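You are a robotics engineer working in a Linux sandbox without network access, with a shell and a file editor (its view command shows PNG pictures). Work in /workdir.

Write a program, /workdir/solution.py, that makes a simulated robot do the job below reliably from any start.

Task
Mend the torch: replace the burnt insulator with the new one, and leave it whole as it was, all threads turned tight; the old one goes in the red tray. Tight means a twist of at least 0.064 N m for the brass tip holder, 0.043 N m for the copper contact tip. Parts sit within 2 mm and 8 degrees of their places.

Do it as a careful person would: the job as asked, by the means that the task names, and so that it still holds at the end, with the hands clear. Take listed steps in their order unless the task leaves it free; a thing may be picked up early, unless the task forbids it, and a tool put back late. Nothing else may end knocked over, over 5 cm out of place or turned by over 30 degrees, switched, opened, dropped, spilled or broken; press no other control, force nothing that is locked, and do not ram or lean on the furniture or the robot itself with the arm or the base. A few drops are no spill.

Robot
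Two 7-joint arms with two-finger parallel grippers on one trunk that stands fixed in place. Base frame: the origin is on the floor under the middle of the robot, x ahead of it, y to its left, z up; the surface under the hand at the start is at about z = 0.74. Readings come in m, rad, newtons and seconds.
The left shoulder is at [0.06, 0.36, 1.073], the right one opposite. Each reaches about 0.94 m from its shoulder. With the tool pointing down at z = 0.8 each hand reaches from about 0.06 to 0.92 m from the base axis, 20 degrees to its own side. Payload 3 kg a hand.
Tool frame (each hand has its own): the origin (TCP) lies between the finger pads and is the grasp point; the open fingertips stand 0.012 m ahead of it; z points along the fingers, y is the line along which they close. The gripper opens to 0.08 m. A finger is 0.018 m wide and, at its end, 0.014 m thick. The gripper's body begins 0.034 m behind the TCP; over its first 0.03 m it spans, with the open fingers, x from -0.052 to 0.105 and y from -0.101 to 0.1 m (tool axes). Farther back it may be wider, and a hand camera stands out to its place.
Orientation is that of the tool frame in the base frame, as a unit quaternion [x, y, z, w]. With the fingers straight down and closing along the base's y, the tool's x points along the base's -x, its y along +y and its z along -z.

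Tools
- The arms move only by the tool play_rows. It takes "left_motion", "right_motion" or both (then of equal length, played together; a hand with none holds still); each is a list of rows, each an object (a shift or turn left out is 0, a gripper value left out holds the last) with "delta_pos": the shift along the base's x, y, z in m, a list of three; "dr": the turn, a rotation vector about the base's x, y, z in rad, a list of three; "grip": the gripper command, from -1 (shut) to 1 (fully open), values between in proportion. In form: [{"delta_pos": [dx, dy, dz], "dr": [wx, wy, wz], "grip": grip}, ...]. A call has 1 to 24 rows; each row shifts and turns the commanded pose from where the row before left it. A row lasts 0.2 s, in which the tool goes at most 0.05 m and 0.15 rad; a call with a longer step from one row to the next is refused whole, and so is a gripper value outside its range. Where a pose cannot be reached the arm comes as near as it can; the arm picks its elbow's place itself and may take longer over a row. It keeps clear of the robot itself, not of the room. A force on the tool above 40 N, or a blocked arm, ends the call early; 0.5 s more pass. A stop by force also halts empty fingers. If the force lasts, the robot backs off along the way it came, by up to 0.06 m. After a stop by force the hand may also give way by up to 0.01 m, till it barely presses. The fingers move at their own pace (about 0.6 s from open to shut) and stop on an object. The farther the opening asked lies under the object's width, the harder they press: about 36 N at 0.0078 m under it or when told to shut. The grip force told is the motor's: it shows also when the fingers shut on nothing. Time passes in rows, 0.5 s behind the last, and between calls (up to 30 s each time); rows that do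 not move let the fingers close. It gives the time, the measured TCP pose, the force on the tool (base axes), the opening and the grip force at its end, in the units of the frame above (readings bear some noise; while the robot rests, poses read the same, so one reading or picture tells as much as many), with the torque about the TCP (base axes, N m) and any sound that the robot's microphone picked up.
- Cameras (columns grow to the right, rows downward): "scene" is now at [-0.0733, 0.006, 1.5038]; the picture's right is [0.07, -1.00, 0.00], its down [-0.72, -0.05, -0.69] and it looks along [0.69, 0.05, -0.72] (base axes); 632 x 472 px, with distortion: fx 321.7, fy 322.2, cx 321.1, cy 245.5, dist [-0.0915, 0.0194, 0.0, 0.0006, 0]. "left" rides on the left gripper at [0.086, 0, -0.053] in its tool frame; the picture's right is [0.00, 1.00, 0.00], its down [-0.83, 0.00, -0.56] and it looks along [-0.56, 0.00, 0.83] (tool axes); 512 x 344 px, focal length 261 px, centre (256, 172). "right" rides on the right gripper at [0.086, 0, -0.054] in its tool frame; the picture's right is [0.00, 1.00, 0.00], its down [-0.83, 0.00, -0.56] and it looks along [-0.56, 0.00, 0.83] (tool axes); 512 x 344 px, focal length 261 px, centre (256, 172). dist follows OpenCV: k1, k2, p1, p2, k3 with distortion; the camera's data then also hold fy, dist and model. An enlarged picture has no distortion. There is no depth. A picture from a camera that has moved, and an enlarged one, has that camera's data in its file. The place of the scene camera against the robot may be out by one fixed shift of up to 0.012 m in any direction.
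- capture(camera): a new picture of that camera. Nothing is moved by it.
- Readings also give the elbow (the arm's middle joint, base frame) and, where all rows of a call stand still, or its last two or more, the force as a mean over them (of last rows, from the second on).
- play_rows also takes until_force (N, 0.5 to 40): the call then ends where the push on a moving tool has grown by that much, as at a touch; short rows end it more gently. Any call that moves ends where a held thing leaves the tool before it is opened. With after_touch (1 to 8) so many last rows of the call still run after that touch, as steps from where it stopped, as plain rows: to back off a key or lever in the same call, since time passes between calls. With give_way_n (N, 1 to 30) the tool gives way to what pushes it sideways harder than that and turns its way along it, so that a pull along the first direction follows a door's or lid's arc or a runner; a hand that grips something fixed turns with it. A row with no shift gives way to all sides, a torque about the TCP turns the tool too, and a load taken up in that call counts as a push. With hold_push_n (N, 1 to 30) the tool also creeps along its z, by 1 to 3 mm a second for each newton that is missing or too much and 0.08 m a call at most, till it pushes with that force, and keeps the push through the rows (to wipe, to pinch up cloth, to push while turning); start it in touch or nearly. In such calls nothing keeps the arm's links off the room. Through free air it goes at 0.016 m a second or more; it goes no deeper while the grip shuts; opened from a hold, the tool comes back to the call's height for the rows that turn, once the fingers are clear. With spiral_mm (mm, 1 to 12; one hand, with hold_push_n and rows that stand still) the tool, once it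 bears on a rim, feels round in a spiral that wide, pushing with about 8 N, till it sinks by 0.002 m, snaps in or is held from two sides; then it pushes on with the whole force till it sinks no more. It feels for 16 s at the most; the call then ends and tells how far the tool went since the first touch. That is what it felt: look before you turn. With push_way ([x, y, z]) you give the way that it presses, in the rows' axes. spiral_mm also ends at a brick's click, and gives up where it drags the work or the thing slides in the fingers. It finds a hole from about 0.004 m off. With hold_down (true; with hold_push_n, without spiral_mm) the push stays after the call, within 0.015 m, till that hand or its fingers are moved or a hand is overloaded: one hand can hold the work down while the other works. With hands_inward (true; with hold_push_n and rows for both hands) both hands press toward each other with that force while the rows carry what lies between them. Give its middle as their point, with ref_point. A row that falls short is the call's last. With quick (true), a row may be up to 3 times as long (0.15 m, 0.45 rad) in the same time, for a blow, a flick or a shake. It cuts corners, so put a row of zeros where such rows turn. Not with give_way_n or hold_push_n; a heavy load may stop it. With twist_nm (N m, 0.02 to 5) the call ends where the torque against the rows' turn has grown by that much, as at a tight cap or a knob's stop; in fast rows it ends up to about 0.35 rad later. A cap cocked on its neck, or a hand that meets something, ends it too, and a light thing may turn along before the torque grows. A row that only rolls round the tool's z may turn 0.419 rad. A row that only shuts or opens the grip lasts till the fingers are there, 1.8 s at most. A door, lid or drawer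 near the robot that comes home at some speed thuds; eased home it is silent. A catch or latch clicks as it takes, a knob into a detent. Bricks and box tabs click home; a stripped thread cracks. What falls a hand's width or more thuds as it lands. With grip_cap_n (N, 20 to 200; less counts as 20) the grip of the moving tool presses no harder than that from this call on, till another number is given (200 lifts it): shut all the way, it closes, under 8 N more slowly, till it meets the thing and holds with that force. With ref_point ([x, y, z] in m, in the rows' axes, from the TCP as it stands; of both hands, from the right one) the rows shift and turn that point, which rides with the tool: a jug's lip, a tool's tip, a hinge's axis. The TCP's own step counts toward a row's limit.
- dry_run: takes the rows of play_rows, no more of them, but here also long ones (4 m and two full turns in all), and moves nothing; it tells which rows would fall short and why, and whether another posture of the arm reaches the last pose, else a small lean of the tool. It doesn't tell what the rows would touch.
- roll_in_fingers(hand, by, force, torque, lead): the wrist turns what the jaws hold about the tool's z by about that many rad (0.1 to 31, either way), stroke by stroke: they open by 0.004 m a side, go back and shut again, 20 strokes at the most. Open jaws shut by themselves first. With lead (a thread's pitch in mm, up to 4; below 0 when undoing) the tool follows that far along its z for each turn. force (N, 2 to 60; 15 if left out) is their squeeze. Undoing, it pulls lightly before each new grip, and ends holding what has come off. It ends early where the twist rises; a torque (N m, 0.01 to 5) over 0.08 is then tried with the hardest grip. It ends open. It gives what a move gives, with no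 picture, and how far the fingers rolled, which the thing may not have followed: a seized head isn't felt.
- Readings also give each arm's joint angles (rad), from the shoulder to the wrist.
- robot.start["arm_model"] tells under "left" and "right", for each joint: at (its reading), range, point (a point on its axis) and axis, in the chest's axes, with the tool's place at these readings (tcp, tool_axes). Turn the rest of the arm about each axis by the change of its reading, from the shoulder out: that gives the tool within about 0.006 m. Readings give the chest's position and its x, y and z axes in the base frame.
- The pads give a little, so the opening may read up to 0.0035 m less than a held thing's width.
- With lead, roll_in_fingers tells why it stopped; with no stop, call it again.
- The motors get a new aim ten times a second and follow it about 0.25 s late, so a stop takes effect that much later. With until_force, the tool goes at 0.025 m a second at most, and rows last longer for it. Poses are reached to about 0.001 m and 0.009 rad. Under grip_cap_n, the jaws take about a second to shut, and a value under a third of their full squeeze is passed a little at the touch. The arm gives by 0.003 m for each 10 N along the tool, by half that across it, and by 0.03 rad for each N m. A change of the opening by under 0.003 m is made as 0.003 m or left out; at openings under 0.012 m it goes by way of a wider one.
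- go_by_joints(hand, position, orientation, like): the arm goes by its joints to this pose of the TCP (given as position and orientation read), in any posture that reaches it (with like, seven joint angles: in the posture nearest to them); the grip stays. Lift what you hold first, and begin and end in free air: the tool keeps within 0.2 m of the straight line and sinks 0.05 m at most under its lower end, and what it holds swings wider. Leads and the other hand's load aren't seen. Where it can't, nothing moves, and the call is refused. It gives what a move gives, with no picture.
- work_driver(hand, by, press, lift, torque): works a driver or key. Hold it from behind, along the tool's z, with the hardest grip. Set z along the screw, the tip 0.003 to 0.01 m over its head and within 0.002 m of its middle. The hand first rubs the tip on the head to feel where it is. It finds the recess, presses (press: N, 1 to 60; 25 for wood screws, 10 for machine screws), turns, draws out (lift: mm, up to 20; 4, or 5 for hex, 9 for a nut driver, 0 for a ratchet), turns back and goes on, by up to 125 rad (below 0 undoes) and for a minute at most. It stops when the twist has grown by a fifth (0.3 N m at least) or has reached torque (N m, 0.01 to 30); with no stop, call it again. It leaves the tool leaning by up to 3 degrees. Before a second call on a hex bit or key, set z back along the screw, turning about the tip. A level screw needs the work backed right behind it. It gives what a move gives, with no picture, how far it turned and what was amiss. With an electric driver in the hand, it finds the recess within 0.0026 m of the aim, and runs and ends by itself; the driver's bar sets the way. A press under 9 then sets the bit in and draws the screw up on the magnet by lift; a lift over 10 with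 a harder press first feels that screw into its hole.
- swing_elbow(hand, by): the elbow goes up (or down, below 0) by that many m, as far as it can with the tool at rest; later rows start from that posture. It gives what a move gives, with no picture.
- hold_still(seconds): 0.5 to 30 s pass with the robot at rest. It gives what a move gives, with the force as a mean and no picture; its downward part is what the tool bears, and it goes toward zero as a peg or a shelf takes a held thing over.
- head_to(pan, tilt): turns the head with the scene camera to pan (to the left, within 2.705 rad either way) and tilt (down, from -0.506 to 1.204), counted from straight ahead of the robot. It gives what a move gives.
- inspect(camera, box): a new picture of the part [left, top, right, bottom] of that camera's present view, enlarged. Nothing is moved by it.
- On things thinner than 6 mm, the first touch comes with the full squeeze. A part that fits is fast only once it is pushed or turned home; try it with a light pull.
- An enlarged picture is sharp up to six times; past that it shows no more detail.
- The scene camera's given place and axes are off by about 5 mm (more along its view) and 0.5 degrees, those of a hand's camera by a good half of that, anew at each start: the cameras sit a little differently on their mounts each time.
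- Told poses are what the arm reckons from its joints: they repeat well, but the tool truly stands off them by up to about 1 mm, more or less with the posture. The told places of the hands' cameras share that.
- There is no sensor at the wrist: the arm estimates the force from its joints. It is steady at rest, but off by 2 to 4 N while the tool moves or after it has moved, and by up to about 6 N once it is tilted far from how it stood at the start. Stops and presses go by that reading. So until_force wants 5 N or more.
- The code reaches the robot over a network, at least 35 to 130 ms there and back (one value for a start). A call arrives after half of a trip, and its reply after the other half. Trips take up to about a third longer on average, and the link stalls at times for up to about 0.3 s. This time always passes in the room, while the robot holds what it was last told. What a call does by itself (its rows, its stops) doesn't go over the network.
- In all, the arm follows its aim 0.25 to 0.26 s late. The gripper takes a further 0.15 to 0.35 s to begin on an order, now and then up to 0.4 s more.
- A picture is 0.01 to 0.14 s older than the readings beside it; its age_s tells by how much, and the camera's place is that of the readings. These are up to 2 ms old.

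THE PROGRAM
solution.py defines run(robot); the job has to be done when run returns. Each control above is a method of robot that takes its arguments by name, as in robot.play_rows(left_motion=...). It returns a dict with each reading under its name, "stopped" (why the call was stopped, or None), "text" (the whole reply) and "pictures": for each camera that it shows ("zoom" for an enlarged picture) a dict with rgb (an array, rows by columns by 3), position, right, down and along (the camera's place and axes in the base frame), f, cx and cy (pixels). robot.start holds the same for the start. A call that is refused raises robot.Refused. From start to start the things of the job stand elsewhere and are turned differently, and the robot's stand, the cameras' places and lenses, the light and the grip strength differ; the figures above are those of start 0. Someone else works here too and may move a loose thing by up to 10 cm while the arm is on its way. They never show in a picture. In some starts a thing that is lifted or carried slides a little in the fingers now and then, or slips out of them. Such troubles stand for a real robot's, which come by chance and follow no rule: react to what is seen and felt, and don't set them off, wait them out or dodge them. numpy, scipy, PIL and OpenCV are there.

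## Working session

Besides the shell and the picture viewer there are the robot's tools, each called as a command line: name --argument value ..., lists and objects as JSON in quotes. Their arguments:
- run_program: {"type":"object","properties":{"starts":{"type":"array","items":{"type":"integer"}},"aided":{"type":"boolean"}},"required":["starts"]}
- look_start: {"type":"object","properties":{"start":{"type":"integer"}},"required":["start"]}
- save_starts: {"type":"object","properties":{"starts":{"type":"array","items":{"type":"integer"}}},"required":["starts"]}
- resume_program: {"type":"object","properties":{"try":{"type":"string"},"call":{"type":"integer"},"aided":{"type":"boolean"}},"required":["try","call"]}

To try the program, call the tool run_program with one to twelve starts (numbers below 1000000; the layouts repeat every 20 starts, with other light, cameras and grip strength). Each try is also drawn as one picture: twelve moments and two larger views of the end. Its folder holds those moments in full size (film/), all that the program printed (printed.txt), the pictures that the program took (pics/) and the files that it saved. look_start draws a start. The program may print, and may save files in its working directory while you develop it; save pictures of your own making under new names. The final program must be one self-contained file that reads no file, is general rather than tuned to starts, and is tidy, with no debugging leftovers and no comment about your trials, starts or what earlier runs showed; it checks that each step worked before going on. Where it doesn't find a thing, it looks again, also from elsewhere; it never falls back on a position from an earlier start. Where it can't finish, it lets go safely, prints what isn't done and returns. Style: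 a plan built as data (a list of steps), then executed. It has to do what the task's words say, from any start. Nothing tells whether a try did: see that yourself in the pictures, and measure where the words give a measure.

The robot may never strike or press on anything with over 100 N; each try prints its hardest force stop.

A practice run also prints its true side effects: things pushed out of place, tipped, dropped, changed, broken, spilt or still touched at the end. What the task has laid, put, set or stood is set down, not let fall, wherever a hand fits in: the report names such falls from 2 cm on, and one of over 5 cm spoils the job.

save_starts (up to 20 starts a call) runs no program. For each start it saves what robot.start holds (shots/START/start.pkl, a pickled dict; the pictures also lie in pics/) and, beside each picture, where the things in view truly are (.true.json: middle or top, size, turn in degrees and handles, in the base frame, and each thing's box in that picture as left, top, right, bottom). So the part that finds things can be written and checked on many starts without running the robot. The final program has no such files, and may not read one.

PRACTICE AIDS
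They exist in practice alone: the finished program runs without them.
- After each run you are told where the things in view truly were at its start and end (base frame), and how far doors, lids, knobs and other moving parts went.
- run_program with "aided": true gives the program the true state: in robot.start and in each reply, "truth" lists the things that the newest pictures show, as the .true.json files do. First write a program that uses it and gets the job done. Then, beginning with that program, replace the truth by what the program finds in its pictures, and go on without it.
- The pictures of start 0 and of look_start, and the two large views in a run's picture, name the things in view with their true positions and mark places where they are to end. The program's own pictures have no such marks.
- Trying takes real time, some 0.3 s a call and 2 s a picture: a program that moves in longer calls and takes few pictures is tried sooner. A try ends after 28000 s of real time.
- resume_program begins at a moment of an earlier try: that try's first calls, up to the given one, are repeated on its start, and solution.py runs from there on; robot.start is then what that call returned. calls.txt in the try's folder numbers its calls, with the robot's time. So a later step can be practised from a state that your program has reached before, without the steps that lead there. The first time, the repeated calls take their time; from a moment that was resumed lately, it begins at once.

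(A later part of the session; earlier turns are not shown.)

run_program --starts '[14,15,19]' --aided true

```text
start 14: the program ran to its end; ended at 864 s after 558 calls; force stops 0; side effects: mig holder on the floor; picture: runs/032_start14/film.png
truly, at the start (base frame, m): new insulator middle [0.608, 0.154, 0.746], turned 102.0 degrees; silver nozzle middle [0.65, 0.07, 0.897], turned -90.0 degrees; mig scrap top [0.583, -0.066, 0.744], turned -166.0 degrees; red tray middle [0.583, -0.066, 0.752], turned -166.0 degrees
truly, at the end (base frame, m): new insulator middle [0.608, 0.154, 0.746], turned 102.0 degrees; blue spacer ring middle [0.65, 0.07, 0.884], turned -90.0 degrees; white gas diffuser middle [0.531, 0.15, 0.75], turned 112.0 degrees; brass tip holder middle [0.354, -1.012, 0.008], turned -176.0 degrees; copper contact tip middle [0.674, 0.246, 0.761], turned -60.0 degrees; silver nozzle middle [0.5, 0.459, 0.787], turned -148.0 degrees; burnt insulator middle [0.651, 0.07, 0.874], turned -90.0 degrees; mig scrap top [0.583, -0.066, 0.744], turned -166.0 degrees
Trying again: dropped on purpose.
Trying again: dropped on purpose.
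Trying again: dropped on purpose.
Trying again: dropped on purpose.
Stopped: the brass tip holder is not to be found. Not done: unscrew the tip holder; lift off the spacer; put the burnt insulator in the tray
calls 558 time 863.7 real 639

start 15: the program ran to its end; ended at 819 s after 533 calls; force stops 0; side effects: mig holder on the floor; picture: runs/032_start15/film.png
truly, at the start (base frame, m): new insulator middle [0.414, 0.125, 0.746], turned 38.0 degrees; copper contact tip middle [0.55, 0.02, 0.927], turned -90.0 degrees; silver nozzle middle [0.55, 0.02, 0.897], turned -90.0 degrees; mig scrap top [0.629, -0.187, 0.744], turned -97.0 degrees; red tray middle [0.629, -0.187, 0.752], turned -97.0 degrees
truly, at the end (base frame, m): 
Trying again: dropped on purpose.
Trying again: dropped on purpose.
Trying again: dropped on purpose.
Trying again: dropped on purpose.
Stopped: the brass tip holder is not to be found. Not done: unscrew the tip holder; lift off the spacer; put the burnt insulator in the tray
calls 533 time 819.4 real 591

start 19: the program ran to its end; ended at 1109 s after 736 calls; force stops 0; side effects: none; picture: runs/032_start19/film.png
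truly, at the start (base frame, m): new insulator middle [0.562, -0.035, 0.746], turned -152.0 degrees; silver nozzle middle [0.65, -0.03, 0.897], turned -90.0 degrees; mig scrap top [0.634, -0.159, 0.744], turned -75.0 degrees
truly, at the end (base frame, m): new insulator middle [0.562, -0.035, 0.746], turned -152.0 degrees; blue spacer ring middle [0.63, -0.177, 0.753], turned 125.0 degrees; white gas diffuser middle [0.53, 0.05, 0.75], turned 114.0 degrees; brass tip holder middle [0.507, 0.0, 0.755], turned -94.0 degrees; copper contact tip middle [0.673, 0.145, 0.761], turned -60.0 degrees; silver nozzle middle [0.499, 0.36, 0.787], turned -167.0 degrees; burnt insulator middle [0.65, -0.03, 0.874], turned -90.0 degrees; mig scrap top [0.634, -0.159, 0.744], turned -75.0 degrees
Trying again: dropped on purpose.
Trying again: dropped on purpose.
Trying again: dropped on purpose.
Trying again: dropped on purpose.
Trying again: dropped on purpose.
Trying again: the left arm does not reach [ 0.76 -0.08  1.03].
Trying again: the blue spacer ring is no longer where it stood.
Trying again: the blue spacer ring has left the left hand.
Trying again: the blue spacer ring is no longer where it was.
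Trying again: the blue spacer ring is no longer where it stood.
Trying again: the blue spacer ring is no longer where it was.
Trying again: the blue spacer ring is no longer where it was.
Stopped: too many setbacks. Not done: lift off the spacer; put the burnt insulator in the tray
calls 736 time 1109.0 real 789
```

```bash
cd /workdir; for s in 14 15; do echo "--- $s"; grep -E "DROPPED|SLIP|lying|==" runs/032_start$s/log.txt | cut -c1-150 | awk '/==.*holder/{h=1} {if(h) n++; if(n<4) print}'; done; echo --- 19; grep -E "DROPPED|SLIP|lying|==" runs/032_start19/log.txt | cut -c1-150 | sed '/lift off the spacer/,$d' | tail -12
```

```text
--- 14
== [0] t=0.0 clear the view
== [2] t=4.9 find the torch
== [58] t=77.4 map the bench
== [68] t=90.5 pull off the nozzle
DROPPED [('silver noz', [0.48, 0.404, 0.753], 92.0, 90)]
[91] SLIP why=dropped on purpose
[97] lying nozzle @[526.2 406.3 753. ] err=[-0.8 0.7 0. ] tilt=90 yaw=92.0 match=0.42 tint=0.21 heading=-178.0
[103] lying nozzle @[526.3 404.2 753. ] err=[-0.6 -0.6 0. ] tilt=90 yaw=92.0 match=0.41 tint=0.21 heading=-179.0
[128] lying nozzle @[440. 401.2 753. ] err=[-0.5 0.9 0. ] tilt=90 yaw=-29.0 match=0.5 tint=0.21 heading=60.0
[135] lying nozzle @[442.3 399. 753. ] err=[ 1.1 -0.9 0. ] tilt=90 yaw=-29.0 match=0.45 tint=0.13 heading=61.0
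== [190] t=292.2 unscrew the contact tip
DROPPED [('copper con', [0.509, 0.141, 0.746], 17.0, 90)]
[269] SLIP why=dropped on purpose
[275] lying tip @[504.3 156.1 746.5] err=[-0.4 0.7 0.5] tilt=90 yaw=17.0 match=0.33 tint=0.08 heading=-73.5
[282] lying tip @[504.1 155.9 746.5] err=[-1. 0.4 0.5] tilt=90 yaw=17.0 match=0.34 tint=0.09 heading=-75.0
== [360] t=540.2 lift off the diffuser
DROPPED [('white gas ', [0.484, 0.253, 0.749], -110.0, 90)]
[381] SLIP why=dropped on purpose
[387] lying diffus @[473.7 257.5 749.5] err=[-0.8 1.2 0.5] tilt=90 yaw=-110.0 match=0.64 tint=0.26 heading=-19.5
[394] lying diffus @[473.4 256.9 749.5] err=[-1.2 0.5 0.5] tilt=90 yaw=-110.0 match=0.73 tint=0.26 heading=-19.5
== [446] t=676.6 unscrew the tip holder
DROPPED [('brass tip ', [0.354, -1.012, 0.008], -176.0, 100)]
[512] SLIP why=dropped on purpose
--- 15
== [0] t=0.0 clear the view
== [2] t=5.3 find the torch
== [54] t=73.8 map the bench
== [63] t=84.9 pull off the nozzle
DROPPED [('silver noz', [0.428, 0.381, 0.753], -57.0, 90)]
[82] SLIP why=dropped on purpose
[88] lying nozzle @[388.6 354.4 753.5] err=[-0.4 -0.3 0.5] tilt=90 yaw=-57.0 match=0.48 tint=0.23 heading=34.0
[94] lying nozzle @[387.8 355.6 753.5] err=[-0.8 0.2 0.5] tilt=90 yaw=-57.0 match=0.56 tint=0.21 heading=33.0
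[117] lying nozzle @[322.6 400.2 753.5] err=[-0.4 0.2 0.5] tilt=90 yaw=-90.0 match=0.48 tint=0.22 heading=-0.0
[124] lying nozzle @[323.1 400.7 753.5] err=[0.1 0.7 0.5] tilt=90 yaw=-90.0 match=0.51 tint=0.15 heading=-0.0
== [175] t=265.1 unscrew the contact tip
DROPPED [('copper con', [0.493, 0.106, 0.746], -112.0, 90)]
[241] SLIP why=dropped on purpose
[248] lying tip @[506.6 100.8 747. ] err=[-0.3 0.6 1. ] tilt=90 yaw=-112.0 match=0.43 tint=0.28 heading=157.5
[254] lying tip @[506.7 101.4 747. ] err=[-0.2 1.1 1. ] tilt=90 yaw=-112.0 match=0.38 tint=0.05 heading=157.5
[277] lying tip @[282.4 100.1 747. ] err=[-0.1 -0. 1. ] tilt=90 yaw=105.0 match=0.41 tint=0.12 heading=15.0
[284] lying tip @[282.9 100.3 747. ] err=[0.3 0.2 1. ] tilt=90 yaw=105.0 match=0.43 tint=0.18 heading=15.0
== [370] t=553.4 lift off the diffuser
DROPPED [('white gas ', [0.448, -0.005, 0.75], -127.0, 180)]
[389] SLIP why=dropped on purpose
== [421] t=629.0 unscrew the tip holder
DROPPED [('brass tip ', [0.55, 0.02, 0.903], -90.0, 0)]
[486] SLIP why=dropped on purpose
--- 19
== [354] t=521.1 lift off the diffuser
DROPPED [('white gas ', [0.504, 0.077, 0.749], 179.0, 90)]
[375] SLIP why=dropped on purpose
[381] lying diffus @[503.9 66.6 749.9] err=[ 0.2 -0.4 0.9] tilt=90 yaw=179.0 match=0.8 tint=0.25 heading=88.5
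[388] lying diffus @[505.1 86.5 749.9] err=[ 0.9 -0.5 0.9] tilt=90 yaw=179.0 match=0.74 tint=0.14 heading=-91.5
== [440] t=658.0 unscrew the tip holder
DROPPED [('brass tip ', [0.428, -0.093, 0.748], -71.0, 99)]
[515] SLIP why=dropped on purpose
[523] lying holder @[442. -90.7 749.9] err=[-0.5 -1.2 0.1] tilt=99 yaw=-71.0 match=0.46 tint=0.2 heading=-166.5
[529] lying holder @[442.1 -90.2 749.9] err=[-0.3 -1. 0.1] tilt=99 yaw=-71.0 match=0.32 tint=0.3 heading=-165.0
[552] lying holder @[434.7 -71.7 749.9] err=[0.2 0.2 0.1] tilt=99 yaw=62.0 match=0.39 tint=0.21 heading=-33.0
[561] lying holder @[435.6 -71.6 749.9] err=[1.1 0.3 0.1] tilt=99 yaw=62.0 match=0.4 tint=0.1 heading=-33.0
```

```bash
cd /workdir && sed -n '/lift off the spacer/,$p' runs/032_start19/log.txt | cut -c1-160 | sed 's/ moved=.*//' | head -60
```

```text
== [613] t=940.7 lift off the spacer
[618] sight ring @[650.5 -30.3 880.6] err=[ 0.5 -0.3 0.6] tilt=0 yaw=-90.0 match=0.23 tint=0.18
   [628] heard: thud
DROPPED [('blue space', [0.63, -0.177, 0.753], 125.0, 90)]
[630] SLIP why=dropped on purpose
[635] sight ring @[563.1 -35.3 740.9] err=[-66.9 141.7 -8.1] tilt=90 yaw=125.0 match=0.6 tint=1.41
[636] lying ring @[556.3 -36. 749.9] err=[-69.7 141.3 -3.1] tilt=90 yaw=125.0 match=0.29 tint=1.33 heading=4.5
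[641] SLIP why=the left arm does not reach [ 0.76 -0.08 1.03]
[648] sight ring @[685.1 -57.6 740.9] err=[ 55.1 119.4 -8.1] tilt=90 yaw=125.0 match=0.21 tint=0.29
[649] lying ring @[693.3 -39.5 749.9] err=[ 63.1 141.4 -3.1] tilt=90 yaw=125.0 match=0.39 tint=1.06 heading=93.0
[651] sight ring @[752.1 -2.9 740.9] err=[122.1 174.1 -8.1] tilt=90 yaw=125.0 match=0.09 tint=0.44
[652] lying ring @[734. 13.6 749.9] err=[104.2 186.6 -3.1] tilt=90 yaw=125.0 match=0.32 tint=1.08 heading=-88.5
[654] sight ring @[686.4 -2.7 740.9] err=[ 56.4 174.3 -8.1] tilt=90 yaw=125.0 match=0.2 tint=0.36
[655] lying ring @[710.4 -7.4 749.9] err=[ 79.8 165.7 -3.1] tilt=90 yaw=125.0 match=0.3 tint=0.42 heading=-99.0
[657] sight ring @[692. 350.1 740.9] err=[ 62. 527.1 -8.1] tilt=90 yaw=125.0 match=0.36 tint=0.04
[659] room ring @[692. 350.1 754.4] room=-12.8 pose=[-60. 0.]
[663] sight ring @[687.7 347.4 740.9] match=0.2 tint=0.95
[663] SLIP why=the blue spacer ring is no longer where it stood
[669] sight ring @[692.2 350.1 740.9] match=0.33 tint=0.03
[670] lying ring @[700. 347.1 749.9] match=0.45 tint=0.03 heading=-21.0
[672] room ring @[710.8 343. 754.4] room=-6.4 pose=[-21. 0.]
[676] lying ring @[697.9 347.3 749.9] match=0.42 tint=0.02 heading=-25.5
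[683] SLIP why=the blue spacer ring has left the left hand
[689] sight ring @[672.1 363. 740.9] match=0.33 tint=0.04
[690] lying ring @[680.4 360.9 749.9] match=0.45 tint=0.03 heading=-15.0
[692] room ring @[691.5 357.9 754.4] room=-6.1 pose=[-15. 0.]
[696] lying ring @[670.4 363.8 749.9] match=0.44 tint=1.05 heading=-7.5
[696] SLIP why=the blue spacer ring is no longer where it was
[702] sight ring @[672.4 362.7 740.9] match=0.37 tint=0.05
[704] room ring @[672.4 362.7 754.4] room=-15.3 pose=[15. 0.]
[708] sight ring @[676.2 356.6 740.9] match=0.14 tint=0.96
[708] SLIP why=the blue spacer ring is no longer where it stood
[714] sight ring @[672.1 362.9 740.9] match=0.32 tint=0.04
[715] lying ring @[672.3 353.3 749.9] match=0.45 tint=0.04 heading=-99.0
[717] room ring @[670.5 341.9 754.4] room=-10.8 pose=[-99. 0.]
[721] lying ring @[673.5 365.9 749.9] match=0.45 tint=1.16 heading=-96.0
[721] SLIP why=the blue spacer ring is no longer where it was
[727] sight ring @[672.2 363. 740.9] match=0.33 tint=0.04
[728] lying ring @[680.4 360.7 749.9] match=0.45 tint=0.03 heading=-15.0
[730] room ring @[691.5 357.8 754.4] room=-6.1 pose=[-15. 0.]
[734] lying ring @[670.6 363.7 749.9] match=0.43 tint=1.06 heading=-10.5
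[734] SLIP why=the blue spacer ring is no longer where it was
```

```bash
cd /workdir && wc -l src/*.py && cat build.sh && cat src/a_parts.py && cat src/b_vision.py
```

```text
   94 src/a_parts.py
  252 src/b_vision.py
  307 src/c_arm.py
  215 src/d_bench.py
  735 src/e_job.py
  113 src/z_dev.py
 1716 total
#!/bin/bash
# build.sh [state file]: development build, optionally resuming from a saved state
cd /workdir; cat src/[a-y]_*.py src/z_dev.py > solution.py
[ -n "$1" ] && echo "_RESUME = '$(base64 -w0 $1)'" >> solution.py
python3 -c "import solution"
"""Mend a MIG torch: strip its head, swap the burnt insulator, build it up again.

The torch stands upright in a stand. Each hand first calibrates its camera on the
nozzle's mouth, which also gives the torch's axis as that arm reckons it. Parts are
then located by fitting the edges of their known shapes to enlarged pictures.
The job itself is the list PLAN at the end of the file. Units: m, rad, N.
"""

import math
from dataclasses import dataclass

import cv2
import numpy as np
from scipy.optimize import least_squares, minimize
from scipy.spatial.transform import Rotation

MM = 1e-3
DEG = math.pi / 180
UP = np.array([0.0, 0.0, 1.0])
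AHEAD = np.array([1.0, 0.0, 0.0])
LEFT = np.array([0.0, 1.0, 0.0])
UPRIGHT = np.eye(3)

ROUGH_TABLE = 0.74      # height of the table top, until it has been measured
MOUTH = 0.204           # the nozzle's mouth over the table
STUD_TOP = 0.154        # the end of the threaded stud over the table
BLOCK_TOP = 0.012       # the wooden block that takes the contact tip
TIP_SHANK = 0.006       # how deep the tip stands in it
TRAY_FLOOR = 0.004
TRAY_RIM = 0.025
THREAD_TURNS = 4.0      # both threads, from the first bite to the seat
TRAVEL = 0.265          # the TCP over the table on its way from place to place
FINGERTIP = 0.012       # how far the fingers stand out beyond the TCP


class Trouble(Exception):
    """A step cannot be finished."""


class Setback(Trouble):
    """A part or a hand is not where it was thought to be; the step has to be begun anew."""


# ---------------------------------------------------------------- the parts

@dataclass(frozen=True)
class Part:
    """A turned part. Shapes are lists of (height over the foot, radius) in mm."""
    name: str
    outside: tuple
    bore: tuple             # edges of the hole, as seen from the top
    seat: float             # its foot over the table when it sits on the torch
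    grip: float             # the TCP over its foot when it is held
    width: float            # between the jaws
    tint: tuple             # log(red/green), log(blue/green), less those of the table
    hexagon: tuple = ()     # from, to, across flats
    pitch: float = 0.0
    droop: float = 0.0      # how far its top sinks when it lies on its side
    either_way_up: bool = False

    @property
    def height(self):
        return self.outside[-1][0] * MM

    @property
    def radius(self):
        return max(r for _, r in self.outside) * MM


def sleeve(name, height, bore, seat, grip, tint):
    """One of the chamfered rings that slide onto the torch."""
    outside = ((0, 8.4), (0.6, 9), (height - 0.6, 9), (height, 8.4))
    hole = ((0.6, bore), (height - 0.6, bore), (height, bore + 0.6))
    return Part(name, outside, hole, seat, grip, 0.018, tint, either_way_up=True)


BURNT = sleeve("burnt insulator", 12, 4.35, 0.128, 0.014, (0.48, 0.06))
NEW = sleeve("new insulator", 12, 4.35, 0.128, 0.014, (-0.72, -0.45))
SPACER = sleeve("blue spacer ring", 8, 4.35, 0.140, 0.0135, (-0.52, 0.92))
DIFFUSER = sleeve("white gas diffuser", 20, 5.85, 0.158, 0.016, (0.24, 0.12))
HOLDER = Part("brass tip holder", ((0, 8), (10, 8), (10, 5.5), (29.1, 5.5), (30, 4.65)),
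              ((30, 3.15),), 0.148, 0.0135, 0.0175, (0.55, -0.9),
              hexagon=(0, 10, 16), pitch=1.25 * MM, droop=7 * DEG)
TIP = Part("copper contact tip",
           ((0, 2.0), (0.7, 2.7), (6, 2.7), (6, 6), (18, 6), (18, 5.2), (24, 5.2), (30, 2.5)),
           ((30, 0.7),), 0.172, 0.0195, 0.0125, (0.95, -0.55),
           hexagon=(6, 18, 12), pitch=1.0 * MM)
NOZZLE = Part("silver nozzle", ((0, 12.5), (72, 12.5), (94, 9.97)), ((94, 7.93),),
              0.110, 0.068, 0.025, (0.17, 0.03))

TINT_STAND = (-0.25, 0.85)
TINT_TRAY = (1.5, -0.05)
TINT_BLOCK = (0.5, -0.38)
TINT_SHADOW = (0.12, -0.17)


# ---------------------------------------------------------------- pictures

def unit(vector):
    return vector / np.linalg.norm(vector, axis=-1, keepdims=True)


def turned(axis, angle):
    return Rotation.from_rotvec(axis * angle).as_matrix()


def at_height(place, z):
    return np.array([place[0], place[1], z])


def apart(a, b):
    """Distance along the table."""
    return math.hypot(a[0] - b[0], a[1] - b[1])


def off_by(angle, period):
    """How far an angle is from the nearest multiple of period."""
    return (angle + period / 2) % period - period / 2


def heading_of(vector):
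    return math.atan2(vector[1], vector[0])


def sample(image, pixels):
    """Values of an image at an (m, n, 2) array of pixels; zero outside it."""
    return cv2.remap(image, pixels.astype(np.float32), None, cv2.INTER_LINEAR)


class View:
    """A picture and its camera; mount is the camera's shift and turn off its told place."""

    def __init__(self, picture, mount=np.zeros(6)):
        self.picture = picture
        told = np.column_stack([picture["right"], picture["down"], picture["along"]])
        self.eye = np.asarray(picture["position"]) + told @ mount[:3]
        self.axes = told @ Rotation.from_rotvec(mount[3:]).as_matrix()
        self.focal = np.array([picture["f"], picture.get("fy", picture["f"])])
        self.centre = np.array([picture["cx"], picture["cy"]]) - 0.5
        self.size = np.array(picture["rgb"].shape[1::-1])
        self.lens = picture.get("dist")
        self.gradients = {}

    def pixel(self, points):
        local = (points - self.eye) @ self.axes
        flat = local[..., :2] / np.maximum(local[..., 2:], 1e-3)
        if self.lens is not None:
            r2 = np.minimum((flat ** 2).sum(-1, keepdims=True), 4.0)
            flat = flat * (1 + self.lens[0] * r2 + self.lens[1] * r2 ** 2)
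        return flat * self.focal + self.centre

    def shows(self, points):
        pixels = self.pixel(points)
        return ((pixels > 2) & (pixels < self.size - 3)).all(-1)

    def box_round(self, point, half_width):
        """The part of the picture that shows half_width on each side of a point."""
        half = self.focal[0] * half_width / max((point - self.eye) @ self.axes[:, 2], 0.01)
        half = np.clip(half / self.size[0], 1 / 12, 1 / 2) * self.size
        middle = np.clip(self.pixel(point), half, self.size - half)
        return [int(round(value)) for value in (*(middle - half), *(middle + half))]

    def behind(self, points, z):
        """Where the lines of sight through some points meet the height z."""
        return self.eye + (points - self.eye) * (z - self.eye[2]) / (points[..., 2:] - self.eye[2])

    def tints(self):
        """Log colour ratios, which hardly change with the light."""
        light = np.log(cv2.GaussianBlur(self.picture["rgb"].astype(np.float32), (0, 0), 0.8) + 8)
        return np.dstack([light[..., 0] - light[..., 1], light[..., 2] - light[..., 1]])

    def table_tint(self):
        tints = self.tints()
        green = (tints < -0.06).all(-1)
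        if green.sum() < 500:
            raise Trouble("the table is not in view")
        return np.median(tints[green], axis=0)

    def gradient(self, blur):
        if blur not in self.gradients:
            light = cv2.GaussianBlur(np.log(self.picture["rgb"].astype(np.float32) + 20), (0, 0), blur)
            dx, dy = (cv2.Sobel(light, -1, *way) * (0.31 * blur) for way in ((1, 0), (0, 1)))
            self.gradients[blur] = np.dstack([(dx * dx).mean(2), (dx * dy).mean(2), (dy * dy).mean(2)])
        return self.gradients[blur]

    def edge_match(self, edges, shifts, blur):
        """For each shift, how well the picture's edges run along the given ones (up to 1)."""
        points, tangents = edges
        middle = points + shifts.mean(0)
        tx, ty = unit(self.pixel(middle + tangents * 1e-4) - self.pixel(middle) + 1e-9).T
        scores = []
        for first in range(0, len(shifts), 2000):
            pixels = self.pixel(points + shifts[first:first + 2000, None])
            xx, xy, yy = np.moveaxis(sample(self.gradient(blur), pixels), -1, 0)
            across = np.maximum(xx * ty * ty - 2 * xy * tx * ty + yy * tx * tx, 0)
            along = np.sqrt(np.maximum(xx + yy - across, 0))
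            across = np.sqrt(across)
            scores.append(((across - along) / (across + 0.15)).mean(1))
        return np.concatenate(scores)


def circle(radius, height=0.0, count=48):
    """Points and tangents of a circle round the z axis."""
    angle = np.arange(count) * 2 * math.pi / count
    spoke = np.column_stack([np.cos(angle), np.sin(angle), np.zeros(count)])
    return spoke * radius + UP * height, np.cross(UP, spoke)


def segment(start, end, spacing=0.9):
    count = max(1, round(np.linalg.norm(end - start) / spacing))
    share = (np.arange(count)[:, None] + 0.5) / count
    return start + share * (end - start), np.tile(unit(end - start), (count, 1))


def joined(edges):
    return tuple(np.vstack(column) for column in zip(*edges))


def round_edges(part, eye):
    """Rims and outlines of a part's round faces, in mm in its own frame."""
    flats = part.hexagon[2] / 2 if part.hexagon else None
    edges = [circle(r, h, max(12, round(r * 6))) for h, r in part.outside + part.bore if r != flats]
    for (h0, r0), (h1, r1) in zip(part.outside, part.outside[1:]):
        if h1 - h0 < 2 or r0 == flats:
            continue
        cosine = (r0 + (r1 - r0) / (h1 - h0) * (eye[2] - h0)) / max(math.hypot(*eye[:2]), 1e-6)
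        for side in (-1, 1) if abs(cosine) < 1 else ():
            angle = math.atan2(eye[1], eye[0]) + side * math.acos(cosine)
            spoke = np.array([math.cos(angle), math.sin(angle), 0])
            edges.append(segment(spoke * r0 + UP * h0, spoke * r1 + UP * h1, max(0.9, (h1 - h0) / 30)))
    return edges


def hexagon_edges(part, spin):
    """Edges of a part's hexagon with a corner at the angle spin, in mm in its own frame."""
    low, high, flats = part.hexagon
    corners = [turned(UP, spin + k * 60 * DEG) @ AHEAD * flats / math.sqrt(3) for k in range(7)]
    edges = []
    for a, b in zip(corners, corners[1:]):
        edges += [segment(a + UP * h, b + UP * h) for h in (low, high)]
        edges.append(segment(a + UP * low, a + UP * high))
    return edges


def outline(part, foot, attitude, eye, spin=None):
    """The edges of a part that can be seen from eye; its hexagon too, if spin is given."""
    eye = attitude.T @ (eye - foot) / MM
    edges = round_edges(part, eye) + ([] if spin is None else hexagon_edges(part, spin))
    points, tangents = joined(edges)
    steps = np.geomspace(0.3, 100, 50)[:, None]
    ray = points[:, None] + unit(eye - points)[:, None] * steps
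    radius, height = np.hypot(ray[..., 0], ray[..., 1]), ray[..., 2]
    heights, radii = zip(*part.outside)
    solid = radius < np.interp(height, heights, radii, left=0, right=0) - 0.05
    solid &= radius > np.interp(height, *zip(*part.bore)) + 0.05
    seen = ~solid.any(1)
    return foot + points[seen] @ attitude.T * MM, tangents[seen] @ attitude.T


def best_shift(view, edges, ways, reach, tries=3):
    """The shift, up to reach along each of ways, that lays edges best on the picture.

    Returns the shift and the match. A way along the line of sight may be longer than a unit.
    """
    ways = np.array(ways)
    pixel = np.linalg.norm(edges[0].mean(0) - view.eye) / view.focal[0]
    ticks = [np.linspace(-r, r, 2 * math.ceil(r / (2.5 * pixel)) + 1) for r in np.broadcast_to(reach, len(ways))]
    grid = np.stack(np.meshgrid(*ticks), -1).reshape(-1, len(ways))
    scores = view.edge_match(edges, grid @ ways, 2.5)
    results = []
    for _ in range(tries):
        seed = grid[scores.argmax()]
        scores[np.linalg.norm(grid - seed, axis=1) < 4 * pixel] = -1
        simplex = np.vstack([np.zeros(len(ways)), 1.5 * np.eye(len(ways))])
        best = minimize(lambda x: -view.edge_match(edges, (seed + x * pixel)[None] @ ways, 1.5)[0], simplex[0],
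                        method="Nelder-Mead", options={"initial_simplex": simplex, "xatol": 0.05})
        results.append((-best.fun, (seed + best.x * pixel) @ ways))
    match, shift = max(results, key=lambda result: result[0])
    return shift, match


def fit_part(view, part, foot, ways, reach, attitude=UPRIGHT):
    """Where a part's foot is, within reach of a guess, and how well its edges match there."""
    match = 0.0
    for near in (reach, np.minimum(reach, 0.3 * MM)):
        points, tangents = outline(part, foot, attitude, view.eye)
        shown = view.shows(points)
        if shown.sum() < 20:
            return foot, 0.0
        shift, match = best_shift(view, (points[shown], tangents[shown]), ways, near)
        foot = foot + shift
    return foot, match


def fit_lying(view, part, middle, reach, heading, spread):
    """The foot and attitude of a part on its side with its top near a heading, and the match."""
    step = 6 * DEG if part is not NOZZLE else 4 * DEG
    for _ in range(2):
        fits = []
        for angle in heading + np.arange(-spread, spread + step / 2, step):
            attitude = turned(UP, angle) @ turned(LEFT, 90 * DEG + part.droop)
            foot = middle - attitude[:, 2] * part.height / 2
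            points, tangents = outline(part, foot, attitude, view.eye, 30 * DEG if part.hexagon else None)
            broadside = abs(tangents @ unit(middle - view.eye)) < 0.7
            shift, match = best_shift(view, (points[broadside], tangents[broadside]), (AHEAD, LEFT), reach, tries=1)
            fits.append((match, angle, middle + shift, foot + shift, attitude))
        match, heading, middle, foot, attitude = max(fits, key=lambda fit: fit[0])
        reach, spread, step = 0.002, step, step / 4
    return foot, attitude, match


def crossing(sightings):
    """Where some (eye, point) lines of sight meet. Bearings count far more than elevations."""
    normal, right = np.zeros((3, 3)), np.zeros(3)
    for eye, point in sightings:
        level = unit(np.cross(point - eye, UP))
        steep = unit(np.cross(level, point - eye))
        weights = np.outer(level, level) + 0.02 * np.outer(steep, steep)
        normal, right = normal + weights, right + weights @ point
    return np.linalg.solve(normal, right)


def fit_spin(view, part, foot):
    """The angle (0 to 60 degrees) at which an upright part's hexagon has a corner."""
    spins = np.arange(60) * DEG
    matches = [view.edge_match(outline(part, foot, UPRIGHT, view.eye, spin), np.zeros((1, 3)), 2.5)[0]
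               for spin in spins]
    return spins[np.argmax(matches)]


def fit_circles(view, centre, radii, ways, reach):
    """Where the middle of some level, concentric circles is, and how well they match."""
    points, tangents = joined([circle(radius) for radius in radii])
    shift, match = best_shift(view, (centre + points, tangents), ways, reach)
    return centre + shift, match


def tint_of(view, part, foot, attitude=UPRIGHT):
    """The colour on the side of a part that faces the camera."""
    heights = np.linspace(0.2, 0.8, 7) * part.height / MM
    rings = [circle(np.interp(h, *zip(*part.outside)) * MM, h * MM, 24) for h in heights]
    points, tangents = joined(rings)
    points, normals = foot + points @ attitude.T, np.cross(tangents, UP) @ attitude.T
    facing = (normals * unit(view.eye - points)).sum(1)
    chosen = points[facing > 0.6 * facing.max()]
    return np.median(sample(view.tints(), view.pixel(chosen)[None])[0], axis=0)
```

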